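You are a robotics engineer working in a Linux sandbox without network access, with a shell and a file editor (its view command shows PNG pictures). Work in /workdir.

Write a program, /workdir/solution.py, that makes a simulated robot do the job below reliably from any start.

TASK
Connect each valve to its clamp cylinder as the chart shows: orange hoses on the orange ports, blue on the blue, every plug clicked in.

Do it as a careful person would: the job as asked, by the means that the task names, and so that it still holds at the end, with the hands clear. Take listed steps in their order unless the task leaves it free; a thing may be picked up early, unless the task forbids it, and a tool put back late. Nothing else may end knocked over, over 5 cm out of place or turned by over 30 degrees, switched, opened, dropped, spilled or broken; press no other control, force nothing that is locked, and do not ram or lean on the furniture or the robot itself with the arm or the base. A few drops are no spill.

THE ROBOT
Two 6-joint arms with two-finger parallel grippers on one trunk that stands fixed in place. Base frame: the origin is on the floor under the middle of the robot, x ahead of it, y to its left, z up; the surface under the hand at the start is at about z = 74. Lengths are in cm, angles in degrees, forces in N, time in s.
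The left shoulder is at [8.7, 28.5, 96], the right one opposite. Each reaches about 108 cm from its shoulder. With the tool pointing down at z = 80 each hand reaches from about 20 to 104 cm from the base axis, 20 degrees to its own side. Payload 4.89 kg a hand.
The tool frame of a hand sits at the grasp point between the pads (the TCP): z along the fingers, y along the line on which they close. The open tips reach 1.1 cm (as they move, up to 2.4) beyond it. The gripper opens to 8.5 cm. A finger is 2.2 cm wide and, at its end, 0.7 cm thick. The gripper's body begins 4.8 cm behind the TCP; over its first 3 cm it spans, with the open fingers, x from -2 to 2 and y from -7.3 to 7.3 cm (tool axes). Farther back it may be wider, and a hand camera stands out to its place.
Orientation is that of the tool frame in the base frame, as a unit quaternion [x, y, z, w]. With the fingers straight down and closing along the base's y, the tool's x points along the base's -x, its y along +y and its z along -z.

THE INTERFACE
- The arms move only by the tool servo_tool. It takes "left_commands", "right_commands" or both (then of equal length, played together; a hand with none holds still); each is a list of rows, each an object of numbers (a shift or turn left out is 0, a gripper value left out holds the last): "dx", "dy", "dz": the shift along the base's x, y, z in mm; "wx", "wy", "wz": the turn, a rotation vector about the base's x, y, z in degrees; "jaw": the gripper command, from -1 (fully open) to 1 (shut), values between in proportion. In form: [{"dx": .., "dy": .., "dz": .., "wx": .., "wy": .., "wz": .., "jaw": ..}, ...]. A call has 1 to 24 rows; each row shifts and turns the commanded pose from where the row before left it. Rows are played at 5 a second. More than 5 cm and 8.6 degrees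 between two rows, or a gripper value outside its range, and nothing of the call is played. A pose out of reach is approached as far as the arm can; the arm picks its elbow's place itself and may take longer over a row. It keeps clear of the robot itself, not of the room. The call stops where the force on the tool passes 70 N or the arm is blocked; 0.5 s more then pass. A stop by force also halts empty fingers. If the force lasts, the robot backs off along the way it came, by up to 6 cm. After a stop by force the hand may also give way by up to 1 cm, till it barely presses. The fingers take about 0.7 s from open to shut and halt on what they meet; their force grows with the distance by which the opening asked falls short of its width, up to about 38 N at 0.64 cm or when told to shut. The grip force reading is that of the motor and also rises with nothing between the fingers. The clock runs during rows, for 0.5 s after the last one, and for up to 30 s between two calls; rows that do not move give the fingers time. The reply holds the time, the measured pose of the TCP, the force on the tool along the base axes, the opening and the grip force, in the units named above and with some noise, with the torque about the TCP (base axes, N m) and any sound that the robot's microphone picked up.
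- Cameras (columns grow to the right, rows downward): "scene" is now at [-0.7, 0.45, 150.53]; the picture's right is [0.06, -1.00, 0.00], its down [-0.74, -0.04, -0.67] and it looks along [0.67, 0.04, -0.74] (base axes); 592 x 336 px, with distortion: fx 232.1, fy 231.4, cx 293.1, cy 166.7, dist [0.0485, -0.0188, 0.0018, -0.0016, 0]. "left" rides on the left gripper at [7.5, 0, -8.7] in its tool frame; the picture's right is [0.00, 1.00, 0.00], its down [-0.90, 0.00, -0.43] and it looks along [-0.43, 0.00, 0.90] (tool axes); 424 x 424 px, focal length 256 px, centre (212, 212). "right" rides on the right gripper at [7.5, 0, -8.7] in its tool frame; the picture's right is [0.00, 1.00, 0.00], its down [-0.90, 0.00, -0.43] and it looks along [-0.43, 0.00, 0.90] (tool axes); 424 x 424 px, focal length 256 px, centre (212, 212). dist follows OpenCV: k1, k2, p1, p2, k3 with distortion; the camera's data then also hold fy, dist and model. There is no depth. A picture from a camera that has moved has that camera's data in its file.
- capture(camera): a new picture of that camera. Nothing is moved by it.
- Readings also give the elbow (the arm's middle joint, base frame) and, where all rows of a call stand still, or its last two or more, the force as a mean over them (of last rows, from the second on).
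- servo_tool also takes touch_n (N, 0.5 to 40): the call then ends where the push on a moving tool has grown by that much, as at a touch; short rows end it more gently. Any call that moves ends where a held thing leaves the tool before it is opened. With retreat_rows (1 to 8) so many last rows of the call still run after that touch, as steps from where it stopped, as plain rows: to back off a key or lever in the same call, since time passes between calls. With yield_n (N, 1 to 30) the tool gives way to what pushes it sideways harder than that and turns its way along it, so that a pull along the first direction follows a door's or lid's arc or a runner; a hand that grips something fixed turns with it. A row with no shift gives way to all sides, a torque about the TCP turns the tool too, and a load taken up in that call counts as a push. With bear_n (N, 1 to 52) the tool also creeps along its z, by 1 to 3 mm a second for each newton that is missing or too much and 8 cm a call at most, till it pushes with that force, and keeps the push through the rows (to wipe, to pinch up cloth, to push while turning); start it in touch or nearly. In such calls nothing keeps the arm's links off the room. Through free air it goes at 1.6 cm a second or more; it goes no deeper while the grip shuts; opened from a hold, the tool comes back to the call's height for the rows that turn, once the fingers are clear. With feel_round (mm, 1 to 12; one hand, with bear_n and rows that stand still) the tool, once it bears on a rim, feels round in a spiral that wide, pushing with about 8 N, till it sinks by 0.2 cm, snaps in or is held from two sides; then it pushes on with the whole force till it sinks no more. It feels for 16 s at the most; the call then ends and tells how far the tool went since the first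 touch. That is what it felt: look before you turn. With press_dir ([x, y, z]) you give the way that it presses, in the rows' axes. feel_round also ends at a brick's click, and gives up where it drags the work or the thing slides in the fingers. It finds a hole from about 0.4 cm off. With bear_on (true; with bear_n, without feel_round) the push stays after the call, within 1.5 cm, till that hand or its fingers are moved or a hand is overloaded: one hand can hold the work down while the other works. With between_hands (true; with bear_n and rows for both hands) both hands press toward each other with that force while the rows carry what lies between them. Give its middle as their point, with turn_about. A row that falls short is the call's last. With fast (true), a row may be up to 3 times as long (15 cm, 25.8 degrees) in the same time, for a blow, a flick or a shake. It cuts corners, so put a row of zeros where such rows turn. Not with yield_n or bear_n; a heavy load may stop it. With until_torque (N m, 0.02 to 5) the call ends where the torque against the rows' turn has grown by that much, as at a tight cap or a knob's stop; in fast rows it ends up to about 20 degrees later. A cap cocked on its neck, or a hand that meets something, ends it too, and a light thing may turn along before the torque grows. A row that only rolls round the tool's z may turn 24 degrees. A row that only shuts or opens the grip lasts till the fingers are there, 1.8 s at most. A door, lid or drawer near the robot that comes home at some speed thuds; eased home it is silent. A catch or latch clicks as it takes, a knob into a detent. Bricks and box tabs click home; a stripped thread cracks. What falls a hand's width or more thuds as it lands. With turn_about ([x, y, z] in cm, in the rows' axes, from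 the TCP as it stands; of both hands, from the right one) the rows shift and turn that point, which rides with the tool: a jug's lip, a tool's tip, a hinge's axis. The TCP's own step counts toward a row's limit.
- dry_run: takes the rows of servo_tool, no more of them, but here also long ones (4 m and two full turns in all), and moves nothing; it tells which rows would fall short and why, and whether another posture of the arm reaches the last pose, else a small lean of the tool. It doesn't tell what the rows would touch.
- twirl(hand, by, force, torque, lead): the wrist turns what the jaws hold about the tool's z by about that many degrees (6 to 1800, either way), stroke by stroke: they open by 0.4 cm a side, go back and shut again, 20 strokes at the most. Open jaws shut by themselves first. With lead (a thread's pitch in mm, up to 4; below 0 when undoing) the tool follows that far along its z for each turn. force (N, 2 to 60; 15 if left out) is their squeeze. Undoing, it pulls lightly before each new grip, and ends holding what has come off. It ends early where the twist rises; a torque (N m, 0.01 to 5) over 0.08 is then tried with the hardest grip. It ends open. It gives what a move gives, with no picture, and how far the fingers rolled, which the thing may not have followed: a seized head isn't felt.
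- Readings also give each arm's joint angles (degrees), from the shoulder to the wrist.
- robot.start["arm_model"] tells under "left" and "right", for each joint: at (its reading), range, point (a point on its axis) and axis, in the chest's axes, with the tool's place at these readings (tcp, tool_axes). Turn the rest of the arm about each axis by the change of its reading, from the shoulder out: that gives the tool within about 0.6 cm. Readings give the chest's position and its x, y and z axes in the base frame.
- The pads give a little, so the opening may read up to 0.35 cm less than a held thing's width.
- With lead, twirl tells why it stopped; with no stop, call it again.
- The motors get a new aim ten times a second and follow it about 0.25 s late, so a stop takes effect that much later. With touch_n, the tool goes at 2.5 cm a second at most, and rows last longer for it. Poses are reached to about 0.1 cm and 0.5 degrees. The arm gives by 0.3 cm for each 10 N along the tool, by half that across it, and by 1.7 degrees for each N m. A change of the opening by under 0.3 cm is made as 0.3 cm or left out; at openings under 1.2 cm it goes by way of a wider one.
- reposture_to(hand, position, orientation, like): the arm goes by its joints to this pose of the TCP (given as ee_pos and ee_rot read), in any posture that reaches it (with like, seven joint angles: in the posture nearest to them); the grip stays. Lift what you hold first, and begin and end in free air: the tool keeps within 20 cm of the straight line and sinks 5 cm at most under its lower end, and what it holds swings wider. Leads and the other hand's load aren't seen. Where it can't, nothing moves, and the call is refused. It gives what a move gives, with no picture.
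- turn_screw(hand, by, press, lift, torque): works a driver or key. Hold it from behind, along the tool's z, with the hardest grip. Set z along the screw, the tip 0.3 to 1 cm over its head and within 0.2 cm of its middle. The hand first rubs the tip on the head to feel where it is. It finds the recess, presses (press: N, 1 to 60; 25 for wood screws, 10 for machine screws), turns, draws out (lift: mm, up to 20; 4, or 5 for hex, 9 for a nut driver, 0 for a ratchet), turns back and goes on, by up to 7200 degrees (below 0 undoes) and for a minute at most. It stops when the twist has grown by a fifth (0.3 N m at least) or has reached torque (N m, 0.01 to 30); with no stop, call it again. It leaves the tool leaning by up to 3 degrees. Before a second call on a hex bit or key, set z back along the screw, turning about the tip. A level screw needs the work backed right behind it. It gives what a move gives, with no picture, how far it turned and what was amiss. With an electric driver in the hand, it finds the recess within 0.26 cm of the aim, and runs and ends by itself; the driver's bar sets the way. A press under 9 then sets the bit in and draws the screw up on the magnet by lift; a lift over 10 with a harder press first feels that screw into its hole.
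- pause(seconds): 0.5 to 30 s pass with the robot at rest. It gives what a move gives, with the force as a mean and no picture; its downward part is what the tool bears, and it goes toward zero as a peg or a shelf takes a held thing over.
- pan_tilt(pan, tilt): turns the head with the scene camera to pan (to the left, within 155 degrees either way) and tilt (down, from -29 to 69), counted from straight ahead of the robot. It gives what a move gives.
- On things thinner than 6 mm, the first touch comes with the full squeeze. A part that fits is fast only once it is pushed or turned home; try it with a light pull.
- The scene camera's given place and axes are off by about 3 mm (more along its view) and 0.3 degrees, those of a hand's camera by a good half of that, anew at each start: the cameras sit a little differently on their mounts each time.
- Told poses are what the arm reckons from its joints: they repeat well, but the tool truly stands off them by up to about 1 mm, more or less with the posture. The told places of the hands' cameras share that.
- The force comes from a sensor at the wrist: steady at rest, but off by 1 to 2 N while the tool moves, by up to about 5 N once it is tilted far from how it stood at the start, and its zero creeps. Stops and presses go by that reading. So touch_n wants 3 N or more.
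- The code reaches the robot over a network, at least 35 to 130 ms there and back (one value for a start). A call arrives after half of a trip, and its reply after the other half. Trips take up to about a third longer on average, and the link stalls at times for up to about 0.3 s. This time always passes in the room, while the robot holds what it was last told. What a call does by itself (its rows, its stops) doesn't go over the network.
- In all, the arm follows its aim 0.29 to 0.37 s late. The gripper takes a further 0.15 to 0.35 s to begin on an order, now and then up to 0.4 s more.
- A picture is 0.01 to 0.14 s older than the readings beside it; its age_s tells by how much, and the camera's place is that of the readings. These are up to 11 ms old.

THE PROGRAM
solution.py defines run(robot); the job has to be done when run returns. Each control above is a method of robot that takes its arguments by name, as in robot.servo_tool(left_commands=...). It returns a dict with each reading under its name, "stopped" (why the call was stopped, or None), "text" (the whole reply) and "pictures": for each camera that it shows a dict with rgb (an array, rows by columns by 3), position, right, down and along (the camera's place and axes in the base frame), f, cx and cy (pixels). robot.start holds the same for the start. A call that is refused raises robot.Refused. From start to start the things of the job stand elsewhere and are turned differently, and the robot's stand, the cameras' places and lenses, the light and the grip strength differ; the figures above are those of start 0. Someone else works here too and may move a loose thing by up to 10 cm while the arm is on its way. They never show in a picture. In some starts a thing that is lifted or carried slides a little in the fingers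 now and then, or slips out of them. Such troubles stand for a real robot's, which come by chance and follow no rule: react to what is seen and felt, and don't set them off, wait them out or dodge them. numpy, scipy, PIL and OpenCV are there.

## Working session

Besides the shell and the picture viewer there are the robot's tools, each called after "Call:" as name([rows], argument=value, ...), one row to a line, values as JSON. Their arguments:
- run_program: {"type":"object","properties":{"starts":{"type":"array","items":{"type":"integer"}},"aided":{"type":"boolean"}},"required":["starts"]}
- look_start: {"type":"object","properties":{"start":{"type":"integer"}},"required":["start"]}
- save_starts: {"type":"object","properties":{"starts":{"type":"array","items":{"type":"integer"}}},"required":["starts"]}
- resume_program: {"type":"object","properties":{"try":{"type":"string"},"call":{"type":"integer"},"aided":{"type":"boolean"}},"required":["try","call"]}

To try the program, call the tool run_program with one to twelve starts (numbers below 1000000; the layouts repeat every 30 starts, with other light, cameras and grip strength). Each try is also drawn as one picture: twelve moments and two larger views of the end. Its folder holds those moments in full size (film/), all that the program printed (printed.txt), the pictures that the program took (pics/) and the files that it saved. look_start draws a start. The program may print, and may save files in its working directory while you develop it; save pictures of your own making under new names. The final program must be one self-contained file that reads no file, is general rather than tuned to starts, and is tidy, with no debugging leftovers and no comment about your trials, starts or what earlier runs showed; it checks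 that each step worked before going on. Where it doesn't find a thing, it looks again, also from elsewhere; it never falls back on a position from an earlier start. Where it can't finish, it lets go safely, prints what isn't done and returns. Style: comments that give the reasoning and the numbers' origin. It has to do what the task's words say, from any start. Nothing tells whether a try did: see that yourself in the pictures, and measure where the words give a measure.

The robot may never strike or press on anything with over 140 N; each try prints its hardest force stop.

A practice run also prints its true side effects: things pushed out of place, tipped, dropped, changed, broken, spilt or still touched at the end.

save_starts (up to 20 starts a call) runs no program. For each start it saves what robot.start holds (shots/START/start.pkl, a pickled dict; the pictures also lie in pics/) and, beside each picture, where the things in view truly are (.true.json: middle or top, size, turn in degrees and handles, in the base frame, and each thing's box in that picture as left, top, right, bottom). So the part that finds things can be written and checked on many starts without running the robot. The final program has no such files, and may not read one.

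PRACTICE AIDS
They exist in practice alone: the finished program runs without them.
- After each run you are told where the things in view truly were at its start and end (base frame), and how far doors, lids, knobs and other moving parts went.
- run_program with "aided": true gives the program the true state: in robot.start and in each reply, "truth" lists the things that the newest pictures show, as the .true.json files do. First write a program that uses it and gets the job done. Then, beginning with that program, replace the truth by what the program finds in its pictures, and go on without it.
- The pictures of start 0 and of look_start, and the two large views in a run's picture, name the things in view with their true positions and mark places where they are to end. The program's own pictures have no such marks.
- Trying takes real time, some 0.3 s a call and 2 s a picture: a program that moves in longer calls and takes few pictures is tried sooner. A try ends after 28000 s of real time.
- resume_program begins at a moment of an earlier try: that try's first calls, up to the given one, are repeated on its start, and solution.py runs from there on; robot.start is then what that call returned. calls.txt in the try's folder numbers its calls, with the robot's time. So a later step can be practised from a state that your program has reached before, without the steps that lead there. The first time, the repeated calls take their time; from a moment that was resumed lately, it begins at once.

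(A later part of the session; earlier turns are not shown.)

Call:
run_program(starts=[0,1,3,4,35,36,38,40,43,44,47,48], aided=true)

```text
start 0: the program ran to its end; ended at 1199 s after 676 calls; force stops 0; side effects: none; picture: runs/027_start0/film.png
truly, at the start (base frame, cm): orange air hose middle [49.6, -29.5, 74.4]; orange hose plug middle [48.0, -18.4, 74.8], turned -4.0 degrees; orange hose plug middle [52.6, -18.7, 74.8], turned -4.0 degrees; blue air hose middle [52.2, 34.0, 74.4]; blue hose plug middle [44.2, 26.2, 74.8], turned 146.0 degrees; blue hose plug middle [48.0, 23.6, 74.8], turned 146.0 degrees; orange air hose middle [64.0, 37.4, 74.6]; orange hose plug middle [58.2, 27.7, 74.8], turned 160.0 degrees; orange hose plug middle [62.2, 26.4, 74.8], turned 159.0 degrees; blue air hose middle [60.8, -27.7, 74.4]; blue hose plug middle [57.6, -17.0, 74.8], turned 5.0 degrees; blue hose plug middle [62.1, -16.6, 74.8], turned 5.0 degrees; orange air hose middle [74.0, -28.1, 74.4]; orange hose plug middle [66.4, -19.7, 74.8], turned 30.0 degrees; orange hose plug middle [71.1, -17.2, 74.8], turned 27.0 degrees; blue air hose middle [66.7, 37.9, 74.5]
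truly, at the end (base frame, cm): orange air hose middle [69.6, 13.0, 90.9]; orange hose plug middle [74.9, 10.5, 80.1], turned 136.0 degrees; orange hose plug middle [65.8, 16.9, 80.1], turned 166.0 degrees; blue air hose middle [68.5, 6.4, 89.7]; blue hose plug middle [74.9, 14.2, 80.1], turned 16.0 degrees; blue hose plug middle [59.2, 1.0, 80.1], turned 20.0 degrees; orange air hose middle [69.9, -1.6, 89.8]; orange hose plug middle [65.8, -7.0, 80.1], turned 80.0 degrees; orange hose plug middle [74.9, 3.0, 80.1], turned 114.0 degrees; blue air hose middle [67.3, 12.3, 90.3]; blue hose plug middle [74.9, 6.9, 80.1], turned 136.0 degrees; blue hose plug middle [59.2, 17.0, 80.1], turned 150.0 degrees; orange air hose middle [70.4, 2.5, 90.6]; orange hose plug middle [65.9, 9.0, 80.1], turned -90.0 degrees; orange hose plug middle [74.9, -4.3, 80.1], turned -89.0 degrees; blue air hose middle [67.6, -4.5, 90.2]
The chart shows V1 to C3, V2 to C1, V3 to C4, V4 to C2
Trouble: the plug slipped out of the right hand
Trouble: injected
Trouble: the plug slipped out of the left hand
Trouble: the plug slipped out of the right hand
Trouble: the plug is not where it should be
Trouble: a move ended early: stopped in row 6 (right hand): the force on the tool changed by as much as was asked; the commanded pose now lies on the row's line, as far along as the tool got
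All eight hoses are on, every plug clicked in.
done 8 sounds ['thud', 'thud']

start 1: the program ran to its end; ended at 1332 s after 720 calls; force stops 0; side effects: none; picture: runs/027_start1/film.png
truly, at the start (base frame, cm): orange air hose middle [50.1, -38.1, 74.4]; orange hose plug middle [45.2, -28.0, 74.8], turned 14.0 degrees; orange hose plug middle [49.6, -26.9, 74.8], turned 14.0 degrees; blue air hose middle [45.5, 21.0, 74.4]; blue hose plug middle [44.4, 9.8, 74.8], turned -174.0 degrees; blue hose plug middle [49.0, 10.3, 74.8], turned -174.0 degrees; orange air hose middle [59.9, 25.9, 74.4]; orange hose plug middle [60.1, 14.7, 74.8], turned -167.0 degrees; orange hose plug middle [64.6, 15.7, 74.8], turned -167.0 degrees; blue air hose middle [66.6, -36.1, 74.4]; blue hose plug middle [62.5, -25.6, 74.8], turned 10.0 degrees; blue hose plug middle [67.0, -24.8, 74.8], turned 10.0 degrees; orange air hose middle [73.7, -40.5, 74.4]; orange hose plug middle [72.3, -29.3, 74.8], turned -5.0 degrees; orange hose plug middle [76.9, -29.7, 74.8], turned -5.0 degrees; blue air hose middle [74.4, 26.5, 74.4]
truly, at the end (base frame, cm): orange air hose middle [74.3, -10.7, 90.6]; orange hose plug middle [79.9, -6.9, 80.1], turned -164.0 degrees; orange hose plug middle [70.8, -17.0, 80.1], turned -103.0 degrees; blue air hose middle [73.0, -2.8, 89.7]; blue hose plug middle [79.9, 4.3, 80.1], turned 16.0 degrees; blue hose plug middle [64.2, -9.0, 80.1], turned 1.0 degrees; orange air hose middle [76.6, -1.2, 89.9]; orange hose plug middle [79.9, 7.9, 80.1], turned 30.0 degrees; orange hose plug middle [70.8, -9.0, 80.2], turned 75.0 degrees; blue air hose middle [72.1, 0.0, 85.2]; blue hose plug middle [79.9, -3.1, 80.1], turned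 135.0 degrees; blue hose plug middle [64.2, 7.0, 80.1], turned 165.0 degrees; orange air hose middle [74.4, -7.0, 90.4]; orange hose plug middle [79.9, -14.2, 80.2], turned 180.0 degrees; orange hose plug middle [70.8, -1.0, 80.1], turned 173.0 degrees; blue air hose middle [72.3, -16.1, 90.0]
The chart shows V1 to C3, V2 to C1, V3 to C4, V4 to C2
Trouble: the plug slipped out of the right hand
Trouble: injected
Trouble: the plug is not where it should be
Trouble: the plug slipped out of the left hand
Trouble: the plug slipped out of the right hand
Trouble: the plug is not where it should be
All eight hoses are on, every plug clicked in.
done 8 sounds ['thud', 'thud']

start 3: the program ran to its end; ended at 1482 s after 787 calls; force stops 0; side effects: none; picture: runs/027_start3/film.png
truly, at the start (base frame, cm): orange air hose middle [50.4, -38.2, 74.4]; orange hose plug middle [46.5, -27.6, 74.8], turned 9.0 degrees; orange hose plug middle [51.0, -26.9, 74.8], turned 9.0 degrees; blue air hose middle [41.0, 21.2, 74.4]; blue hose plug middle [41.1, 10.0, 74.8], turned -168.0 degrees; blue hose plug middle [45.6, 11.0, 74.8], turned -168.0 degrees; orange air hose middle [56.5, 26.8, 74.7]; orange hose plug middle [55.1, 16.2, 75.0], turned -15.0 degrees; orange hose plug middle [58.2, 16.1, 74.8], turned 16.0 degrees; blue air hose middle [60.2, -42.7, 74.4]; blue hose plug middle [59.1, -31.5, 74.8], turned -6.0 degrees; blue hose plug middle [63.7, -32.0, 74.8], turned -6.0 degrees; orange air hose middle [70.9, -39.0, 74.4]; orange hose plug middle [67.6, -28.2, 74.8], turned 5.0 degrees; orange hose plug middle [72.2, -27.8, 74.8], turned 5.0 degrees; blue air hose middle [68.5, 25.8, 74.4]
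truly, at the end (base frame, cm): orange air hose middle [69.2, 2.6, 90.7]; orange hose plug middle [74.9, 0.5, 80.1], turned 135.0 degrees; orange hose plug middle [65.8, 7.0, 80.1], turned 163.0 degrees; blue air hose middle [66.5, -10.0, 89.5]; blue hose plug middle [74.9, -17.9, 80.1], turned -69.0 degrees; blue hose plug middle [59.2, -1.0, 80.1], turned -10.0 degrees; orange air hose middle [69.5, -10.4, 90.4]; orange hose plug middle [74.9, -6.9, 80.1], turned -15.0 degrees; orange hose plug middle [65.8, -17.0, 80.1], turned 65.0 degrees; blue air hose middle [68.1, -12.2, 89.7]; blue hose plug middle [74.9, -10.5, 80.1], turned -166.0 degrees; blue hose plug middle [59.2, -17.0, 80.2], turned -169.0 degrees; orange air hose middle [70.5, -7.4, 90.6]; orange hose plug middle [74.9, -14.3, 80.1], turned 85.0 degrees; orange hose plug middle [65.8, -1.0, 80.1], turned 172.0 degrees; blue air hose middle [68.3, -3.5, 89.8]
The chart shows V1 to C3, V2 to C1, V3 to C4, V4 to C2
Trouble: the plug slipped out of the right hand
Trouble: injected
Trouble: the plug slipped out of the left hand
Trouble: the plug is not where it should be
Trouble: the plug did not click in
Trouble: the plug slipped out of the right hand
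Trouble: the plug is not where it should be
Trouble: the plug is not where it should be
All eight hoses are on, every plug clicked in.
done 8 sounds ['thud, thud', 'thud']

start 4: the program ran to its end; ended at 1561 s after 879 calls; force stops 0; side effects: none; picture: runs/027_start4/film.png
truly, at the start (base frame, cm): orange air hose middle [49.0, -33.9, 74.4]; orange hose plug middle [50.0, -22.7, 74.8], turned -17.0 degrees; orange hose plug middle [54.4, -24.0, 74.8], turned -17.0 degrees; blue air hose middle [52.4, 20.0, 74.4]; blue hose plug middle [46.2, 10.6, 74.8], turned 158.0 degrees; blue hose plug middle [50.5, 8.9, 74.8], turned 158.0 degrees; orange air hose middle [69.6, 26.3, 74.4]; orange hose plug middle [64.2, 16.5, 74.8], turned 163.0 degrees; orange hose plug middle [68.6, 15.1, 74.8], turned 163.0 degrees; blue air hose middle [67.3, -37.4, 74.4]; blue hose plug middle [64.6, -26.5, 74.8], turned 2.0 degrees; blue hose plug middle [69.2, -26.3, 74.8], turned 2.0 degrees; orange air hose middle [81.3, -36.0, 74.7]; orange hose plug middle [78.3, -25.1, 74.8], turned 5.0 degrees; orange hose plug middle [81.8, -25.1, 74.9], turned 10.0 degrees; blue air hose middle [78.0, 29.9, 74.4]
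truly, at the end (base frame, cm): orange air hose middle [83.5, -15.7, 85.9]; orange hose plug middle [75.8, -17.0, 80.2], turned 16.0 degrees; orange hose plug middle [84.9, -6.9, 80.2], turned 14.0 degrees; blue air hose middle [77.4, -16.0, 90.0]; blue hose plug middle [84.9, -10.5, 80.1], turned -6.0 degrees; blue hose plug middle [69.3, -17.0, 80.1], turned 61.0 degrees; orange air hose middle [79.6, -8.3, 90.3]; orange hose plug middle [84.9, -14.3, 80.1], turned -36.0 degrees; orange hose plug middle [75.9, -1.0, 80.1], turned 89.0 degrees; blue air hose middle [78.9, 3.1, 89.8]; blue hose plug middle [84.9, -3.1, 80.2], turned 149.0 degrees; blue hose plug middle [69.3, 7.0, 80.1], turned 124.0 degrees; orange air hose middle [81.5, 5.4, 90.7]; orange hose plug middle [84.9, 0.5, 80.1], turned -179.0 degrees; orange hose plug middle [75.8, 7.0, 80.3], turned 63.0 degrees; blue air hose middle [78.2, -3.5, 89.8]
The chart shows V1 to C3, V2 to C1, V3 to C4, V4 to C2
Trouble: the plug slipped out of the left hand
Trouble: injected
Trouble: the plug slipped out of the right hand
Trouble: the plug is not where it should be
Trouble: the plug is not where it should be
Trouble: there is no room to hand the hose over
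Trouble: there is no room to hand the hose over
Trouble: there is no room to hand the hose over
Trouble: the plug slipped out of the right hand
Trouble: a move ended early: stopped in row 5 (left hand): the force on the tool changed by as much as was asked; the commanded pose now lies on the row's line, as far along as the tool got
Trouble: the plug is not where it should be
Trouble: there is no room to hand the hose over
Trouble: there is no room to hand the hose over
Trouble: there is no room to hand the hose over
Trouble: there is no room to hand the hose over
All eight hoses are on, every plug clicked in.
done 8 sounds ['thud, thud']

start 35: the program ran to its end; ended at 936 s after 554 calls; force stops 0; side effects: none; picture: runs/027_start35/film.png
truly, at the start (base frame, cm): orange air hose middle [50.3, -25.6, 74.4]; orange hose plug middle [49.8, -14.3, 74.8], turned -9.0 degrees; orange hose plug middle [54.3, -15.1, 74.8], turned -9.0 degrees; blue air hose middle [44.5, 26.1, 74.4]; blue hose plug middle [48.4, 15.6, 74.8], turned -148.0 degrees; blue hose plug middle [52.3, 18.1, 74.8], turned -148.0 degrees; orange air hose middle [64.8, 31.0, 74.4]; orange hose plug middle [68.3, 20.3, 74.8], turned -150.0 degrees; orange hose plug middle [72.3, 22.6, 74.8], turned -150.0 degrees; blue air hose middle [65.8, -33.8, 74.4]; blue hose plug middle [65.3, -22.5, 74.8], turned -10.0 degrees; blue hose plug middle [69.9, -23.3, 74.8], turned -9.0 degrees; orange air hose middle [74.8, -30.7, 74.4]; orange hose plug middle [77.5, -19.8, 74.8], turned -26.0 degrees; orange hose plug middle [81.6, -21.8, 74.8], turned -26.0 degrees; blue air hose middle [79.4, 37.3, 74.4]
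truly, at the end (base frame, cm): orange air hose middle [80.1, 8.6, 91.0]; orange hose plug middle [84.9, 5.5, 80.1], turned 121.0 degrees; orange hose plug middle [75.8, 12.0, 80.3], turned 115.0 degrees; blue air hose middle [77.1, 7.0, 90.2]; blue hose plug middle [69.2, 12.0, 80.1], turned -179.0 degrees; blue hose plug middle [84.9, 1.9, 80.1], turned 135.0 degrees; orange air hose middle [79.9, -5.4, 90.5]; orange hose plug middle [84.9, -1.9, 80.1], turned -4.0 degrees; orange hose plug middle [75.8, -12.0, 80.2], turned 74.0 degrees; blue air hose middle [77.1, -4.9, 89.5]; blue hose plug middle [84.9, -12.9, 80.1], turned 106.0 degrees; blue hose plug middle [69.3, 4.0, 80.2], turned 164.0 degrees; orange air hose middle [80.8, -2.3, 90.6]; orange hose plug middle [84.9, -9.3, 80.1], turned 86.0 degrees; orange hose plug middle [75.9, 4.0, 80.1], turned 178.0 degrees; blue air hose middle [78.5, 1.5, 89.8]
The chart shows V1 to C3, V2 to C1, V3 to C4, V4 to C2
Trouble: the plug did not click in
All eight hoses are on, every plug clicked in.
done 8 sounds []

start 36: the program ran to its end; ended at 716 s after 393 calls; force stops 0; side effects: none; picture: runs/027_start36/film.png
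truly, at the start (base frame, cm): orange air hose middle [53.5, -32.0, 74.4]; orange hose plug middle [48.1, -22.1, 74.8], turned 16.0 degrees; orange hose plug middle [52.5, -20.8, 74.8], turned 17.0 degrees; blue air hose middle [54.4, 25.1, 74.6]; blue hose plug middle [46.9, 16.7, 74.8], turned 152.0 degrees; blue hose plug middle [51.0, 14.5, 74.8], turned 152.0 degrees; orange air hose middle [59.8, 32.1, 74.4]; orange hose plug middle [54.3, 22.4, 74.8], turned 162.0 degrees; orange hose plug middle [58.7, 21.0, 74.8], turned 162.0 degrees; blue air hose middle [64.2, -34.0, 74.4]; blue hose plug middle [64.1, -22.8, 74.8], turned -11.0 degrees; blue hose plug middle [68.6, -23.7, 74.8], turned -11.0 degrees; orange air hose middle [73.9, -31.0, 74.4]; orange hose plug middle [73.0, -19.8, 74.8], turned -8.0 degrees; orange hose plug middle [77.6, -20.4, 74.8], turned -7.0 degrees; blue air hose middle [70.1, 32.0, 74.4]
truly, at the end (base frame, cm): orange air hose middle [75.6, -2.2, 90.5]; orange hose plug middle [79.9, -9.3, 80.1], turned 179.0 degrees; orange hose plug middle [70.8, 4.0, 80.1], turned 178.0 degrees; blue air hose middle [73.0, 1.2, 89.7]; blue hose plug middle [79.9, 9.3, 80.1], turned 46.0 degrees; blue hose plug middle [64.2, -4.0, 80.1], turned 13.0 degrees; orange air hose middle [75.6, -5.5, 90.1]; orange hose plug middle [79.9, -1.9, 80.1], turned 12.0 degrees; orange hose plug middle [70.8, -12.0, 80.1], turned 75.0 degrees; blue air hose middle [71.2, -7.9, 90.4]; blue hose plug middle [79.9, -5.5, 80.1], turned -165.0 degrees; blue hose plug middle [64.2, -12.0, 80.2], turned -170.0 degrees; orange air hose middle [75.5, 9.0, 91.0]; orange hose plug middle [79.9, 5.5, 80.2], turned 165.0 degrees; orange hose plug middle [70.8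, 12.0, 80.1], turned 132.0 degrees; blue air hose middle [72.6, -4.1, 89.5]
The chart shows V1 to C3, V2 to C1, V3 to C4, V4 to C2
All eight hoses are on, every plug clicked in.
done 8 sounds []

start 38: the program ran to its end; ended at 1490 s after 857 calls; force stops 0; side effects: none; picture: runs/027_start38/film.png
truly, at the start (base frame, cm): orange air hose middle [51.0, -43.3, 74.4]; orange hose plug middle [45.5, -33.4, 74.8], turned 17.0 degrees; orange hose plug middle [49.9, -32.1, 74.8], turned 17.0 degrees; blue air hose middle [59.2, 27.1, 74.7]; blue hose plug middle [51.9, 18.6, 74.8], turned 151.0 degrees; blue hose plug middle [55.5, 16.6, 74.9], turned 148.0 degrees; orange air hose middle [62.4, 24.0, 76.2]; orange hose plug middle [62.9, 13.2, 74.8], turned -164.0 degrees; orange hose plug middle [66.8, 14.0, 75.0], turned 115.0 degrees; blue air hose middle [64.7, -43.7, 74.6]; blue hose plug middle [61.6, -32.8, 74.8], turned 6.0 degrees; blue hose plug middle [64.3, -32.9, 74.9], turned 16.0 degrees; orange air hose middle [70.2, -42.1, 74.7]; orange hose plug middle [71.0, -31.3, 74.8], turned -17.0 degrees; orange hose plug middle [74.1, -31.5, 74.8], turned -10.0 degrees; blue air hose middle [72.6, 21.3, 74.4]
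truly, at the end (base frame, cm): orange air hose middle [74.9, -1.3, 90.9]; orange hose plug middle [79.9, -4.5, 80.1], turned 135.0 degrees; orange hose plug middle [70.8, 2.0, 80.1], turned 128.0 degrees; blue air hose middle [70.4, -15.4, 88.8]; blue hose plug middle [64.2, -6.0, 80.1], turned 168.0 degrees; blue hose plug middle [79.9, -22.9, 80.1], turned -24.0 degrees; orange air hose middle [72.5, -14.8, 88.1]; orange hose plug middle [70.8, -22.0, 80.1], turned 69.0 degrees; orange hose plug middle [79.9, -11.9, 80.1], turned -6.0 degrees; blue air hose middle [71.4, -16.2, 89.9]; blue hose plug middle [79.9, -15.5, 80.2], turned -164.0 degrees; blue hose plug middle [64.2, -22.0, 80.1], turned -152.0 degrees; orange air hose middle [75.3, -12.4, 90.6]; orange hose plug middle [79.9, -19.3, 80.3], turned 96.0 degrees; orange hose plug middle [70.9, -6.0, 80.1], turned 138.0 degrees; blue air hose middle [73.5, -8.0, 89.7]
The chart shows V1 to C3, V2 to C1, V3 to C4, V4 to C2
Trouble: the plug is not where it should be
Trouble: the plug is not where it should be
Trouble: the plug is not where it should be
Trouble: no loose hose is in reach
Trouble: no loose hose is in reach
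Trouble: no loose hose is in reach
Trouble: a move ended early: stopped in row 4 (left hand): the force on the tool changed by as much as was asked; the commanded pose now lies on the row's line, as far along as the tool got
Trouble: there is no room to hand the hose over
Trouble: there is no room to hand the hose over
Trouble: there is no room to hand the hose over
Trouble: there is no room to hand the hose over
Trouble: the plug is not where it should be
All eight hoses are on, every plug clicked in.
done 8 sounds []

start 40: the program ran to its end; ended at 756 s after 412 calls; force stops 0; side effects: none; picture: runs/027_start40/film.png
truly, at the start (base frame, cm): orange air hose middle [50.6, -33.0, 74.4]; orange hose plug middle [43.8, -24.1, 74.8], turned 25.0 degrees; orange hose plug middle [47.9, -22.0, 74.8], turned 27.0 degrees; blue air hose middle [49.4, 25.8, 74.4]; blue hose plug middle [49.1, 14.6, 74.8], turned -170.0 degrees; blue hose plug middle [53.6, 15.4, 74.8], turned -170.0 degrees; orange air hose middle [56.2, 32.6, 74.7]; orange hose plug middle [56.9, 22.0, 75.0], turned -4.0 degrees; orange hose plug middle [60.3, 22.5, 74.8], turned 29.0 degrees; blue air hose middle [60.5, -38.9, 74.4]; blue hose plug middle [57.5, -27.9, 74.8], turned 4.0 degrees; blue hose plug middle [62.6, -27.9, 74.8], turned 2.0 degrees; orange air hose middle [69.2, -42.6, 74.4]; orange hose plug middle [67.0, -31.7, 74.8], turned -1.0 degrees; orange hose plug middle [71.6, -31.6, 74.8], turned -2.0 degrees; blue air hose middle [70.8, 27.1, 74.4]
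truly, at the end (base frame, cm): orange air hose middle [69.6, 3.6, 90.9]; orange hose plug middle [74.9, 0.5, 80.2], turned 135.0 degrees; orange hose plug middle [65.8, 7.0, 80.2], turned 164.0 degrees; blue air hose middle [68.5, -3.4, 89.8]; blue hose plug middle [74.9, 4.3, 80.2], turned 16.0 degrees; blue hose plug middle [59.2, -9.0, 80.1], turned 82.0 degrees; orange air hose middle [69.9, -7.8, 90.6]; orange hose plug middle [74.9, -14.3, 80.3], turned -71.0 degrees; orange hose plug middle [65.8, -1.0, 80.1], turned -69.0 degrees; blue air hose middle [67.3, 2.2, 90.3]; blue hose plug middle [74.9, -3.1, 80.1], turned 135.0 degrees; blue hose plug middle [59.2, 7.0, 80.2], turned 148.0 degrees; orange air hose middle [70.5, -9.8, 90.4]; orange hose plug middle [74.9, -6.9, 80.1], turned -149.0 degrees; orange hose plug middle [65.8, -17.0, 80.1], turned -112.0 degrees; blue air hose middle [67.5, -9.6, 89.5]
The chart shows V1 to C3, V2 to C1, V3 to C4, V4 to C2
All eight hoses are on, every plug clicked in.
done 8 sounds []

start 43: the program ran to its end; ended at 999 s after 589 calls; force stops 1, the hardest at 70 N; side effects: none; picture: runs/027_start43/film.png
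truly, at the start (base frame, cm): orange air hose middle [55.2, -35.5, 74.4]; orange hose plug middle [59.2, -24.9, 74.8], turned -32.0 degrees; orange hose plug middle [63.0, -27.4, 74.8], turned -32.0 degrees; blue air hose middle [51.7, 28.5, 74.4]; blue hose plug middle [49.4, 17.5, 74.8], turned -180.0 degrees; blue hose plug middle [54.0, 17.5, 74.8], turned -180.0 degrees; orange air hose middle [60.5, 31.5, 74.4]; orange hose plug middle [64.7, 21.1, 74.8], turned -146.0 degrees; orange hose plug middle [68.5, 23.6, 74.8], turned -146.0 degrees; blue air hose middle [68.4, -31.5, 74.4]; blue hose plug middle [66.8, -20.3, 74.8], turned -4.0 degrees; blue hose plug middle [71.4, -20.6, 74.8], turned -4.0 degrees; orange air hose middle [75.8, -30.7, 74.4]; orange hose plug middle [76.9, -19.5, 74.8], turned -18.0 degrees; orange hose plug middle [81.3, -20.9, 74.8], turned -18.0 degrees; blue air hose middle [75.5, 32.8, 74.4]
truly, at the end (base frame, cm): orange air hose middle [80.5, -2.2, 90.6]; orange hose plug middle [84.9, -9.2, 80.1], turned 90.0 degrees; orange hose plug middle [75.8, 4.0, 80.1], turned 179.0 degrees; blue air hose middle [78.2, 1.7, 89.8]; blue hose plug middle [84.9, 9.3, 80.1], turned 16.0 degrees; blue hose plug middle [69.3, -4.0, 80.1], turned 40.0 degrees; orange air hose middle [81.3, 3.9, 90.1]; orange hose plug middle [84.9, 12.9, 80.1], turned 38.0 degrees; orange hose plug middle [75.8, -4.0, 80.2], turned 85.0 degrees; blue air hose middle [78.0, 7.8, 90.3]; blue hose plug middle [84.9, 2.0, 80.1], turned 165.0 degrees; blue hose plug middle [69.2, 12.0, 80.3], turned 129.0 degrees; orange air hose middle [79.3, 7.6, 90.7]; orange hose plug middle [84.9, 5.5, 80.1], turned 135.0 degrees; orange hose plug middle [75.8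, 12.0, 80.1], turned 133.0 degrees; blue air hose middle [77.0, -10.1, 90.4]
The chart shows V1 to C3, V2 to C1, V3 to C4, V4 to C2
Trouble: the plug did not click in
All eight hoses are on, every plug clicked in.
done 8 sounds []

start 44: the program ran to its end; ended at 938 s after 556 calls; force stops 0; side effects: none; picture: runs/027_start44/film.png
truly, at the start (base frame, cm): orange air hose middle [51.6, -25.3, 74.4]; orange hose plug middle [50.0, -14.2, 74.8], turned -4.0 degrees; orange hose plug middle [54.6, -14.5, 74.8], turned -4.0 degrees; blue air hose middle [49.9, 40.4, 74.4]; blue hose plug middle [50.0, 29.2, 74.8], turned -168.0 degrees; blue hose plug middle [54.5, 30.1, 74.8], turned -168.0 degrees; orange air hose middle [65.0, 43.5, 74.4]; orange hose plug middle [62.3, 32.5, 74.8], turned 178.0 degrees; orange hose plug middle [66.9, 32.4, 74.8], turned 178.0 degrees; blue air hose middle [60.2, -25.8, 74.4]; blue hose plug middle [58.0, -14.8, 74.8], turned -1.0 degrees; blue hose plug middle [62.6, -14.8, 74.8], turned 0.0 degrees; orange air hose middle [68.7, -26.1, 74.4]; orange hose plug middle [66.8, -15.0, 74.8], turned -2.0 degrees; orange hose plug middle [71.4, -15.1, 74.8], turned -2.0 degrees; blue air hose middle [78.4, 38.4, 74.4]
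truly, at the end (base frame, cm): orange air hose middle [75.3, 14.2, 90.9]; orange hose plug middle [79.9, 10.5, 80.1], turned 106.0 degrees; orange hose plug middle [70.8, 17.0, 80.2], turned 104.0 degrees; blue air hose middle [73.4, 6.6, 89.7]; blue hose plug middle [79.9, 14.3, 80.1], turned 29.0 degrees; blue hose plug middle [64.2, 1.0, 80.1], turned 59.0 degrees; orange air hose middle [75.2, -0.8, 90.6]; orange hose plug middle [79.9, 3.1, 80.1], turned 10.0 degrees; orange hose plug middle [70.8, -7.0, 80.1], turned 72.0 degrees; blue air hose middle [72.2, 12.0, 90.3]; blue hose plug middle [79.9, 6.9, 80.1], turned 134.0 degrees; blue hose plug middle [64.2, 17.0, 80.1], turned 164.0 degrees; orange air hose middle [75.8, 2.8, 90.5]; orange hose plug middle [79.9, -4.3, 80.1], turned 91.0 degrees; orange hose plug middle [70.8, 9.0, 80.1], turned 179.0 degrees; blue air hose middle [72.0, -0.1, 89.4]
The chart shows V1 to C3, V2 to C1, V3 to C4, V4 to C2
Trouble: the plug did not click in
All eight hoses are on, every plug clicked in.
done 8 sounds []

start 47: the program ran to its end; ended at 769 s after 412 calls; force stops 0; side effects: none; picture: runs/027_start47/film.png
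truly, at the start (base frame, cm): orange air hose middle [45.4, -33.6, 74.4]; orange hose plug middle [49.1, -23.0, 74.8], turned -31.0 degrees; orange hose plug middle [53.1, -25.4, 74.8], turned -31.0 degrees; blue air hose middle [43.3, 28.8, 74.4]; blue hose plug middle [45.2, 17.7, 74.8], turned -158.0 degrees; blue hose plug middle [49.5, 19.5, 74.8], turned -158.0 degrees; orange air hose middle [66.8, 32.5, 74.4]; orange hose plug middle [61.9, 23.1, 74.8], turned 152.0 degrees; orange hose plug middle [66.0, 21.0, 74.8], turned 152.0 degrees; blue air hose middle [60.2, -35.6, 74.4]; blue hose plug middle [62.1, -24.5, 74.8], turned -22.0 degrees; blue hose plug middle [66.4, -26.2, 74.8], turned -21.0 degrees; orange air hose middle [75.9, -33.8, 74.4]; orange hose plug middle [71.6, -23.4, 74.8], turned 11.0 degrees; orange hose plug middle [76.1, -22.6, 74.8], turned 11.0 degrees; blue air hose middle [72.9, 38.6, 74.4]
truly, at the end (base frame, cm): orange air hose middle [74.0, -3.0, 90.3]; orange hose plug middle [70.8, 4.0, 80.1], turned -45.0 degrees; orange hose plug middle [79.9, -9.3, 80.1], turned -180.0 degrees; blue air hose middle [72.2, -4.7, 89.5]; blue hose plug middle [64.3, 4.0, 80.2], turned 76.0 degrees; blue hose plug middle [79.9, -12.9, 80.1], turned 61.0 degrees; orange air hose middle [74.6, 5.3, 89.4]; orange hose plug middle [79.9, 5.6, 80.2], turned -44.0 degrees; orange hose plug middle [70.8, 12.0, 80.1], turned 45.0 degrees; blue air hose middle [73.1, 7.5, 90.2]; blue hose plug middle [79.9, 1.9, 80.1], turned 164.0 degrees; blue hose plug middle [64.2, 11.9, 80.2], turned 120.0 degrees; orange air hose middle [75.2, -5.0, 90.5]; orange hose plug middle [79.9, -1.9, 80.1], turned -165.0 degrees; orange hose plug middle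 [70.8, -12.0, 80.1], turned -111.0 degrees; blue air hose middle [73.0, 1.5, 89.8]
The chart shows V1 to C3, V2 to C1, V3 to C4, V4 to C2
All eight hoses are on, every plug clicked in.
done 8 sounds []

start 48: the program ran to its end; ended at 988 s after 604 calls; force stops 0; side effects: none; picture: runs/027_start48/film.png
truly, at the start (base frame, cm): orange air hose middle [58.1, -23.0, 74.4]; orange hose plug middle [52.6, -13.2, 74.8], turned 18.0 degrees; orange hose plug middle [57.0, -11.8, 74.8], turned 18.0 degrees; blue air hose middle [46.0, 22.3, 74.4]; blue hose plug middle [47.4, 11.2, 74.8], turned -161.0 degrees; blue hose plug middle [51.8, 12.7, 74.8], turned -161.0 degrees; orange air hose middle [59.2, 30.5, 74.4]; orange hose plug middle [62.5, 19.8, 74.8], turned -151.0 degrees; orange hose plug middle [66.6, 22.0, 74.8], turned -151.0 degrees; blue air hose middle [67.2, -30.9, 74.4]; blue hose plug middle [67.6, -19.7, 74.8], turned -13.0 degrees; blue hose plug middle [72.0, -20.7, 74.8], turned -13.0 degrees; orange air hose middle [77.9, -39.0, 74.4]; orange hose plug middle [77.2, -27.8, 74.8], turned -9.0 degrees; orange hose plug middle [81.8, -28.5, 74.8], turned -8.0 degrees; blue air hose middle [70.8, 30.6, 74.4]
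truly, at the end (base frame, cm): orange air hose middle [79.9, -2.7, 90.5]; orange hose plug middle [84.9, -9.3, 80.1], turned 92.0 degrees; orange hose plug middle [75.8, 4.0, 80.1], turned -179.0 degrees; blue air hose middle [77.1, 7.0, 90.3]; blue hose plug middle [69.2, 12.0, 80.2], turned 165.0 degrees; blue hose plug middle [84.9, 1.9, 80.2], turned 121.0 degrees; orange air hose middle [79.8, -5.4, 90.1]; orange hose plug middle [84.9, -1.9, 80.1], turned 11.0 degrees; orange hose plug middle [75.9, -12.0, 80.2], turned 70.0 degrees; blue air hose middle [77.2, -4.0, 89.5]; blue hose plug middle [84.9, -12.8, 80.1], turned 102.0 degrees; blue hose plug middle [69.2, 4.0, 80.1], turned 162.0 degrees; orange air hose middle [84.6, 11.3, 86.5]; orange hose plug middle [84.9, 5.6, 80.1], turned 136.0 degrees; orange hose plug middle [75.8, 12.0, 80.2], turned 98.0 degrees; blue air hose middle [78.1, 1.3, 89.8]
The chart shows V1 to C3, V2 to C1, V3 to C4, V4 to C2
Trouble: the plug did not click in
Trouble: the plug did not click in
All eight hoses are on, every plug clicked in.
done 8 sounds []
```

```bash
cd /workdir; python3 t22.py 027; for a in "35 8" "38 6" "40 6" "43 9" "4 8"; do set -- $a; echo "== $1 port $2"; ./lf 027_start$1 0 9999 150 | grep -A5 -E "plug_in (left|right) \($2," | tail -6 | grep -v "^--"; done
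```

```text
027_start0 R2[..aB]36:-5,+1 L9[..aB]40:+3,-7 R4[..aB]40:+14,+2 L15[abW]36:-15,-4
       L mean [-7. -6.] sd [5. 4.]       R mean [-3.  4.] sd [8. 2.]
027_start1 L9[..abW]40:-3,+1 L1[..aB]36:+9,+3 R12[..aB]40:+17,+2 R4[..abW]36:-8,+7 L15[..aB]36:+11,-3 R5[..aB]40:+7,+7
       L mean [-1.  1.] sd [7. 3.]       R mean [-3.  6.] sd [10.  2.]
027_start3 R13[..aB]40:-2,-1 L14[abw]FAIL R4[..abW]40:+11,+1 R5[..aB]40:+10,+1 R6[..aB]40:+18,+1 L11[..aB]40:+0,+6
       L mean [-11.   7.] sd [8. 1.]       R mean [1. 0.] sd [10.  2.]
027_start35 R2[..aabw]FAIL R7[..aB]40:-3,-5
       L mean [-16.   1.] sd [4. 3.]       R mean [-9. -2.] sd [4. 1.]
027_start36 L14[abW]36:-4,+1 L10[..abW]40:-7,+3
       L mean [-9. -0.] sd [7. 2.]       R mean [-8. -3.] sd [5. 3.]
027_start38 R2[abW]36:-6,+3 L9[..abW]40:-7,-1 R12[..A]40:+10,-5 L14[abW]36:-7,-6 R4[..aB]40:+11,-2 L11[..abW]40:-12,+1
       L mean [-7. -2.] sd [3. 3.]       R mean [-3. -1.] sd [9. 3.]
027_start4 L1[abW]36:-24,+3 L9[.abW]40:-30,+5 R4[..aB]40:+15,+4
       L mean [-16.   5.] sd [8. 2.]       R mean [-5.  5.] sd [8. 2.]
027_start40 R13[..aB]40:+4,+7 R12[..abW]40:-4,+8 R4[.abW]36:-4,+9 L10[..aB]42:-5,-2 R6[..aB]40:+20,+3 L11[abW]36:-16,+1
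       L mean [-7. -5.] sd [5. 4.]       R mean [-2.  6.] sd [10.  2.]
027_start43 L8[..aB]40:+2,-1 L1[..abW]36:-14,-1 R13[..A]40:+9,-1 L9[......abw?]FAIL L0[..aB]40:+6,-0 L14[..aB]40:+10,+3 L10[..aB]40:-0,+1 L11[..abW]40:-10,+4
       L mean [-3.  2.] sd [8. 3.]       R mean [-5.  2.] sd [8. 3.]
027_start44 R2[aabw]FAIL R3[a.aB]40:+1,+1 L1[..aB]40:+1,-13 L0[..aB]40:+9,-14 R5[a.aB]40:+7,+0 L10[..aB]40:+1,-8
       L mean [ -5. -11.] sd [8. 3.]       R mean [-2.  1.] sd [6. 1.]
027_start47 L8[..aB]36:-0,-12 L15[..aB]40:-3,-7 L10[aaaB]40:-1,-5
       L mean [-5. -8.] sd [4. 4.]       R mean [-7. -2.] sd [6. 2.]
027_start48 R2[abW]36:-29,+5 L8[..aB]40:+9,+3 R3[.abw]FAIL L1[..aB]40:+11,-0 R13[.....abw?]FAIL L1[abW]40:+1,+3 L0[..abW]40:-1,+3
       L mean [-5.  1.] sd [11.  2.]       R mean [-9.  1.] sd [11.  2.]
Counter({'aB': 117, 'A': 32, '..aB': 28, '..abW': 10, 'abW': 8, '..A': 2, '.abW': 2, 'a.aB': 2, 'abw': 1, '..aabw': 1, '......abw?': 1, 'aabw': 1, 'aaaB': 1, '.abw': 1, '.....abw?': 1})
== 35 port 8
 162.7 plug_in left (8,135,0) port off [ 0.06 -0.06 -0.01]
 167.9 left t19} | r16 touch | snap F [ 1.3 -1.7 -3.5] tip [-8.96 11.8 -1.24]
 167.9 SEAT left slant40 [-0.16 0.04 -1.22]
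 167.9 let_go 
 186.0 pick 
 186.0 search 
== 38 port 6
 898.2 plug_in right (6,270,0) port off [-0.03 -0.07 -0.03]
 903.8 right t19} | r16 touch | snap F [ 1. -0.1 -8.5] tip [-0.03 -9.29 -1.41]
 903.8 SEAT right slant40 [-0.08 0.01 -1.38]
 903.8 plug_in left (10,180,4) port off [ 0.04 0.08 -0.07]
 908.9 left t19} | r15 touch | F [ 0.2 -1.8 -0.4] tip [-9.05 4.07 -0.89]
 911.5 left t30} | r10 touch | snap F [-2.6 -1.5 0.2] tip [-9.06 4.08 -1.3 ]
== 40 port 6
 621.7 plug_in right (6,270,0) port off [-0.02 -0.03 -0.15]
 625.8 right t19} | r10 touch | F [ 1.6 0.5 -0.5] tip [ 0.03 -9.24 -0.18]
 631.1 right t19} | r10 touch | F [ 1.6 1.1 -0.9] tip [ 0.01 -8.96 -0.17]
 637.3 right t19} | r14 touch | F [ 1.6 1.5 -0.5] tip [-0.01 -9.53 -1.01]
 640.0 right t30} | r10 touch | snap F [ 2.3 -0.4 -6. ] tip [ 0.01 -9.53 -1.43]
 640.0 SEAT right slant40 [ 0.2 0.03 -1.28]
== 43 port 9
 376.5 plug_in left (9,90,0) port off [-0.03 -0.07 -0.05]
 381.6 left t19} | r15 touch | snap F [ 0.6 0.4 -6.3] tip [-15.79 11.81 -1.24]
 381.6 SEAT left slant40 [-0.11 0.07 -1.19]
 381.6 let_go 
 400.1 inspect
 429.4 INSPECT unseen set()
== 4 port 8
 429.2 plug_in left (8,90,0) port off [ 0. 0.02 -0.15]
 434.3 left t19} | r15 touch | snap F [ 0.5 0.2 -5.1] tip [-9.12 11.91 -1.29]
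 434.3 SEAT left slant40 [-0.11 0.02 -1.14]
 434.3 let_go 
 453.3 inspect
 465.2 INSPECT unseen set()
```

```bash
cd /workdir && ./lf 027_start38 0 9999 200 | grep -v -E "hover|t19|t30|wig|SEAT|plug_in|let_go|recover|t5\} \| None|search|connect" | sed -n '/TROUBLE/,$p' | head -70
```

```text
 73.0 TROUBLE in take : the plug is not where it should be
 86.6 hand_over 
 112.2 find_hang False None turn -90 true plugs rel [ 0. -0. 0.1] [ 5.4 -0.2 -26.4]
 112.2 free_hands 
 112.2 set_down 
 146.7 pick 
 146.7 -> Pick(0.1,Loose(Plug[ 45.85 -34.17 74.79][-0.31 0.95 -0. ],0,side1,w1,x0),right,Grasp(0.0,slant36,[-0.57 0. 1.89],3.2))
 157.8 grip right Plug[-0.49 -0. 1.9 ][ 0.59 -0. 0.81] gap 1.60 38N off [-0.11 -0.03 0.12] axis [-0.29 0.96 -0.05]
 168.6 hand_over 
 168.6 -> ((225,135,135,0.15),[1],Plug[44.31 -7.41 86. ][ 0.11 -0.11 -0.99])
 186.2 grip left Plug[-0.09 0. 1.56][0.64 0. 0.77] gap 1.64 37N off [ 1.85 1.59 -0.28] axis [ 0.11 -0.15 -0.98]
 231.9 pick 
 231.9 -> Pick(0.1,Loose(Plug[ 80.97 -37.76 74.8 ][ 0.16 0.99 -0.01],1,side1,w1,x0),right,Grasp(0.0,slant36,[-0.57 0. 1.89],3.2))
 242.7 grip right Plug[-0.66 -0. 1.96][ 0.59 -0. 0.81] gap 1.60 38N off [-0.12 0.06 -0.11] axis [ 0.16 0.99 -0. ]
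 254.9 hand_over 
 254.9 -> ((270,180,135,0.14),[1],Plug[ 43.21 -10.06 86. ][ 0.16 -0. -0.99])
 272.7 grip left Plug[-0.13 0. 1.62][0.64 0. 0.76] gap 1.64 37N off [ 0.05 1.21 -0.15] axis [ 0.06 0.04 -1. ]
 324.4 pick 
 324.4 -> Pick(0.1,Loose(Plug[72.94 10.8 74.79][ 0.25 -0.97 0. ],1,side-1,w1,x0),left,Grasp(0.0,slant36,[-0.57 0. 1.89],3.2))
 335.4 grip left Plug[-0.6 0. 1.9][0.58 0. 0.81] gap 1.60 38N off [ 0.03 -0.11 0.08] axis [ 0.23 -0.97 0. ]
 347.7 hand_over 
 347.7 -> ((135,225,225,0.13),[1],Plug[ 48.31 -12.71 91. ][ 0.11 0.11 -0.99])
 365.2 grip right Plug[-0.08 -0. 1.62][0.64 0. 0.77] gap 1.60 38N off [ 0.96 -0.77 0.32] axis [ 0.12 0.12 -0.99]
 405.3 pick 
 405.3 -> Pick(0.1,Loose(Plug[81.73 19.15 74.8 ][-0.06 -1. 0.01],0,side-1,w1,x0),left,Grasp(0.0,slant36,[-0.57 0. 1.89],3.2))
 416.0 grip left Plug[-0.57 -0. 1.89][ 0.58 -0. 0.81] gap 1.60 38N off [-0.04 -0.13 0.1 ] axis [-0.04 -1. 0.03]
 427.2 hand_over 
 427.2 -> ((135,225,225,0.15),[1],Plug[ 48.31 -12.71 91. ][ 0.11 0.11 -0.99])
 445.1 grip right Plug[-0.08 0. 1.62][ 0.65 -0. 0.76] gap 1.60 38N off [ 0.35 -0.57 0.28] axis [ 0.13 0.1 -0.99]
 492.0 pick 
 492.0 -> Pick(0.1,Loose(Plug[43.97 15.08 74.79][-0.33 -0.94 0. ],0,side1,w1,x0),left,Grasp(0.0,slant36,[-0.57 0. 1.89],3.2))
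 502.4 grip left Plug[-0.57 -0. 1.81][0.59 0. 0.81] gap 1.64 38N off [-0.09 0.04 0.1 ] axis [-0.31 -0.95 -0.08]
 513.1 hand_over 
 513.1 -> ((90,360,270,0.12),[1],Plug[ 50.71 -10.06 86. ][-0.16 0. -0.99])
 526.6 TROUBLE in take : the plug is not where it should be
 539.8 hand_over 
 565.4 find_hang True Plug[ 10.85 0. -24.54][ 0.22 -0.13 -0.97] turn 102 true plugs rel [-0. -0.1 0. ] [ 10.8 -2.3 -24.6]
 565.4 -> ((57.15,315,225,0.45),[1],Plug[ 50.8 -13.9 86. ][ 0.06 -0.25 -0.97])
 584.7 grip right Plug[-0.06 -0. 1.59][ 0.64 -0. 0.76] gap 1.64 38N off [ 0.1 0.13 -0.03] axis [ 0.07 -0.24 -0.97]
 642.6 pick 
 687.3 -> Pick(9.5,Loose(Plug[ 61.77 -33.7 74.79][-0.13 0.99 -0. ],1,side1,w0,x1),right,Grasp(4.3,slant36,[-0.57 0. 1.89],2.1))
 696.9 grip right Plug[-0.53 -0. 1.87][0.59 0. 0.81] gap 1.60 38N off [-0.07 -0.01 0.14] axis [-0.13 0.99 -0.04]
 707.9 hand_over 
 707.9 -> ((270,180,135,0.14),[1],Plug[ 43.21 -10.06 86. ][ 0.16 -0. -0.99])
 719.9 TROUBLE in take : the plug is not where it should be
 731.8 hand_over 
 755.9 find_hang True Plug[ 8.34 -0. -11.59][-0.17 -0.02 -0.99] turn -236 true plugs rel [-0. 0.1 0. ] [ -6.8 4.6 -11.7]
 755.9 -> ((259.40,135,90,0.18),[1],Plug[44.01 -7.11 86. ][ 0.13 -0.11 -0.99])
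 775.8 grip left Plug[-0.03 -0. 1.62][0.64 0. 0.76] gap 1.60 38N off [-0.03 -0.16 -0.26] axis [ 0.11 -0.1 -0.99]
 818.7 pick 
 818.7 -> Pick(5.2,Loose(Plug[ 68.3 -34.59 74.8 ][1. 0.01 0.01],0,side-1,w1,x0),right,Grasp(4.1,slant-70,[0.19 0. 1.94],3.2))
 831.8 grip right Plug[ 0.22 -0. 1.94][-0.94 0. 0.34] gap 1.60 38N off [-0.04 0.04 -0. ] axis [ 1. 0.04 -0.05]
 842.7 hand_over 
 842.7 -> ((315,45,90,1.19),[1],Plug[49.61 -7.41 86. ][-0.11 -0.11 -0.99])
 861.9 grip left Plug[-0.09 0. 1.55][ 0.64 -0. 0.77] gap 1.64 38N off [-0.74 0.64 0.16] axis [-0.07 -0.2 -0.98]
 861.9 hand_over 
 861.9 -> ((135,270,270,0.15),[2],Plug[ 46.96 -19.81 86. ][ 0. 0.16 -0.99])
 889.0 grip right Plug[-0.14 0. 1.66][0.64 0. 0.77] gap 1.64 38N off [ 1.72 -0.21 -0.52] axis [-0. 0.16 -0.99]
 926.6 pick 
 974.9 pick 
1024.0 pick 
1072.4 pick 
1120.2 -> Pick(21.3,Loose(Plug[55.34 9.58 74.8 ][ 0.27 0.96 -0.01],1,side-1,w1,x0),left,Grasp(20.4,slant78,[-0.17 0. 1.83],2.1))
1134.7 left t5} | r7 touch | F [ 0. -0.8 -0.9] tcp [54.73 10. 78.03]
1140.4 left t5} | r5 touch | F [0.1 1.4 0.1] tcp [54.75 9.96 77.63]
1146.6 left t10} | r4 touch | F [-0.3 -1.2 0.5] tcp [54.85 9.87 77.69]
1146.6 TROUBLE in take : a move ended early: r4: the force on the tool changed by as much as was asked; the commanded pose now lies on the row's line, as far along as the tool got
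1161.9 pick 
1208.0 -> Pick(23.1,Loose(Plug[56.04 10.26 74.8 ][0.57 0.82 0.01],1,side-1,w1,x0),left,Grasp(15.7,slant78,[-0.17 0. 1.83],2.1))
1225.1 grip left Plug[-0.22 0. 2.06][ 0.98 -0. 0.21] gap 1.64 38N off [-0.08 0.17 0. ] axis [ 0.57 0.82 -0.01]
```

```bash
cd /workdir && ./lf 027_start4 560 9999 200 | grep -v -E "hover|t19|t30|wig|SEAT|plug_in|let_go|recover|t5\} \| None|search| pick" | head -70
```

```text
 564.4 hand_over 
 590.0 find_hang True Plug[ 8.04 0. -21.06][-0.28 0.05 -0.96] turn 179 true plugs rel [-0. 0.1 0. ] [ 0.3 -7.8 -21. ]
 590.0 -> ((134.32,315,270,0.15),[1],Plug[54.75 -7.77 86. ][-0.17 0.23 -0.96])
 613.3 grip right Plug[-0.06 0. 1.59][ 0.64 -0. 0.77] gap 1.59 37N off [ 0.12 0.22 -0.09] axis [-0.15 0.23 -0.96]
 613.3 connect 
 668.3 -> Pick(0.1,Loose(Plug[50.11 -7.33 74.79][ 0.8 -0.6 -0.01],0,side1,w1,x0),right,Grasp(0.0,slant36,[-0.57 0. 1.89],3.2))
 686.5 grip right Plug[-0.67 -0. 1.94][ 0.58 -0. 0.81] gap 1.64 38N off [ 0.08 -0.14 -0.12] axis [ 0.81 -0.58 0. ]
 700.0 hand_over 
 700.0 -> ((270,180,90,0.12),[1],Plug[48.16 -4.92 86. ][ 0.16 -0. -0.99])
 713.6 TROUBLE in take : the plug is not where it should be
 727.3 hand_over 
 751.6 find_hang True Plug[12.52 0. -0.19][ 0.96 -0.02 -0.27] turn -1 true plugs rel [ 0. -0.2 0.1] [ 3.9 0.4 -0.1]
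 751.6 TROUBLE in plan_hand_over : there is no room to hand the hose over
 751.6 hand_over 
 751.6 TROUBLE in plan_hand_over : there is no room to hand the hose over
 751.6 hand_over 
 751.6 TROUBLE in plan_hand_over : there is no room to hand the hose over
 751.6 hand_over 
 751.6 free_hands 
 751.6 set_down 
 828.9 -> Pick(10.5,Loose(Plug[ 45.79 -30.83 74.78][-0.83 0.56 -0. ],0,side-1,w1,x0),right,Grasp(4.3,slant70,[-1.13 -0. 1.6 ],2.4))
 839.2 grip right Plug[-1.13 -0. 1.53][0.94 0. 0.34] gap 1.59 38N off [-0.06 -0.05 0.26] axis [-0.82 0.56 -0.1 ]
 849.9 hand_over 
 849.9 -> ((315,45,45,4.49),[1],Plug[54.57 3.73 86. ][-0.11 -0.11 -0.99])
 871.3 grip left Plug[-0.12 -0. 1.58][ 0.64 -0. 0.76] gap 1.59 38N off [-4.56 1.91 0.75] axis [-0.34 -0.25 -0.91]
 871.3 hand_over 
 871.3 -> ((135,315,225,0.54),[2],Plug[54.56 -7.58 86. ][-0.11 0.11 -0.99])
 891.6 grip right Plug[-0.03 0. 1.58][ 0.64 -0. 0.77] gap 1.59 38N off [-0.37 -0.46 -4.5 ] axis [-0.09 0.18 -0.98]
 891.6 connect 
 944.8 -> Pick(1.1,Loose(Plug[50.69 9.61 74.78][-0.37 -0.93 -0.01],1,side1,w0,x0),left,Grasp(0.0,slant36,[-0.57 0. 1.89],3.2))
 955.7 grip left Plug[-0.59 0. 1.88][ 0.59 -0. 0.81] gap 1.59 38N off [ 0. -0.11 0.12] axis [-0.36 -0.93 -0.05]
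 966.5 hand_over 
 966.5 -> ((90,360,270,0.13),[1],Plug[55.66 -4.92 86. ][-0.16 0. -0.99])
 985.8 grip right Plug[-0.03 -0. 1.6 ][0.64 0. 0.77] gap 1.64 38N off [-0.37 -2.1 -0.02] axis [-0.17 -0.02 -0.99]
 985.8 connect 
1003.8 FAULT second slips
1005.0 TROUBLE in connect : the plug slipped out of the right hand
1022.0 left {} | None | pop F [-0.7 -0.4 -1.3] tip [-15.59 -12.08 0.91]
1034.4 hand_over 
1034.4 -> ((90,360,270,0.13),[1],Plug[55.66 -4.92 86. ][-0.16 0. -0.99])
1053.9 grip right Plug[-0.11 0. 1.66][ 0.64 -0. 0.76] gap 1.64 37N off [-0.26 -2.16 -0.2 ] axis [-0.16 0.01 -0.99]
1053.9 connect 
1097.0 inspect
1112.7 INSPECT unseen set()
1159.0 -> Pick(9.8,Loose(Plug[47.81 17.15 74.8 ][0.61 0.79 0. ],0,side-1,w0,x0),left,Grasp(8.5,slant36,[-0.57 0. 1.89],2.1))
1174.2 left t5} | r7 touch | F [ 0.1 -0.7 -0.4] tcp [47.2 16.3 77.81]
1179.5 left t5} | r4 touch | F [-0.1 -0.4 -0.3] tcp [47.14 16.33 77.77]
1185.5 left t10} | r5 touch | F [-0.4 -0.1 -1.5] tcp [47.27 16.3 77.69]
1185.5 TROUBLE in take : a move ended early: r5: the force on the tool changed by as much as was asked; the commanded pose now lies on the row's line, as far along as the tool got
1201.8 -> Pick(7.4,Loose(Plug[45.93 19.1 74.79][0.73 0.68 0.01],0,side-1,w0,x0),left,Grasp(4.0,slant42,[-0.5 0. 1.97],2.1))
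1220.0 grip left Plug[-0.45 0. 1.96][0.67 0. 0.74] gap 1.59 38N off [0.02 0.11 0.01] axis [ 0.73 0.69 -0.02]
1233.5 hand_over 
1233.5 -> ((135,225,225,0.34),[1],Plug[49.26 -1.58 86. ][ 0.11 0.11 -0.99])
1245.7 TROUBLE in take : the plug is not where it should be
1257.5 hand_over 
1283.2 find_hang True Plug[ 7.39 0. -9.16][-0.18 -0.04 -0.98] turn 101 true plugs rel [-0. 0. 0.2] [ 7.2 -1.5 -9. ]
1283.2 -> ((56.33,315,270,1.38),[1],Plug[54.52 -7.54 86. ][-0.16 0.09 -0.98])
1307.4 grip right Plug[-0.09 0. 1.63][0.65 0. 0.76] gap 1.64 38N off [ 0.23 -0.15 -0.01] axis [-0.15 0.07 -0.99]
1307.4 connect 
1399.2 -> Pick(11.7,Loose(Plug[ 82.82 -32.57 74.79][ 0.88 -0.47 0.01],1,side1,w0,x0),right,Grasp(10.5,slant78,[-0.17 0. 1.83],2.4))
1417.1 grip right Plug[-0.31 0. 2.12][0.98 0. 0.2 ] gap 1.64 38N off [ 0.01 -0.14 -0.04] axis [ 0.89 -0.46 0. ]
1426.5 hand_over 
1426.5 TROUBLE in plan_hand_over : there is no room to hand the hose over
1426.5 hand_over 
1426.5 TROUBLE in plan_hand_over : there is no room to hand the hose over
1426.5 hand_over 
1426.5 TROUBLE in plan_hand_over : there is no room to hand the hose over
1426.5 hand_over 
1426.5 TROUBLE in plan_hand_over : there is no room to hand the hose over
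1426.5 hand_over 
```

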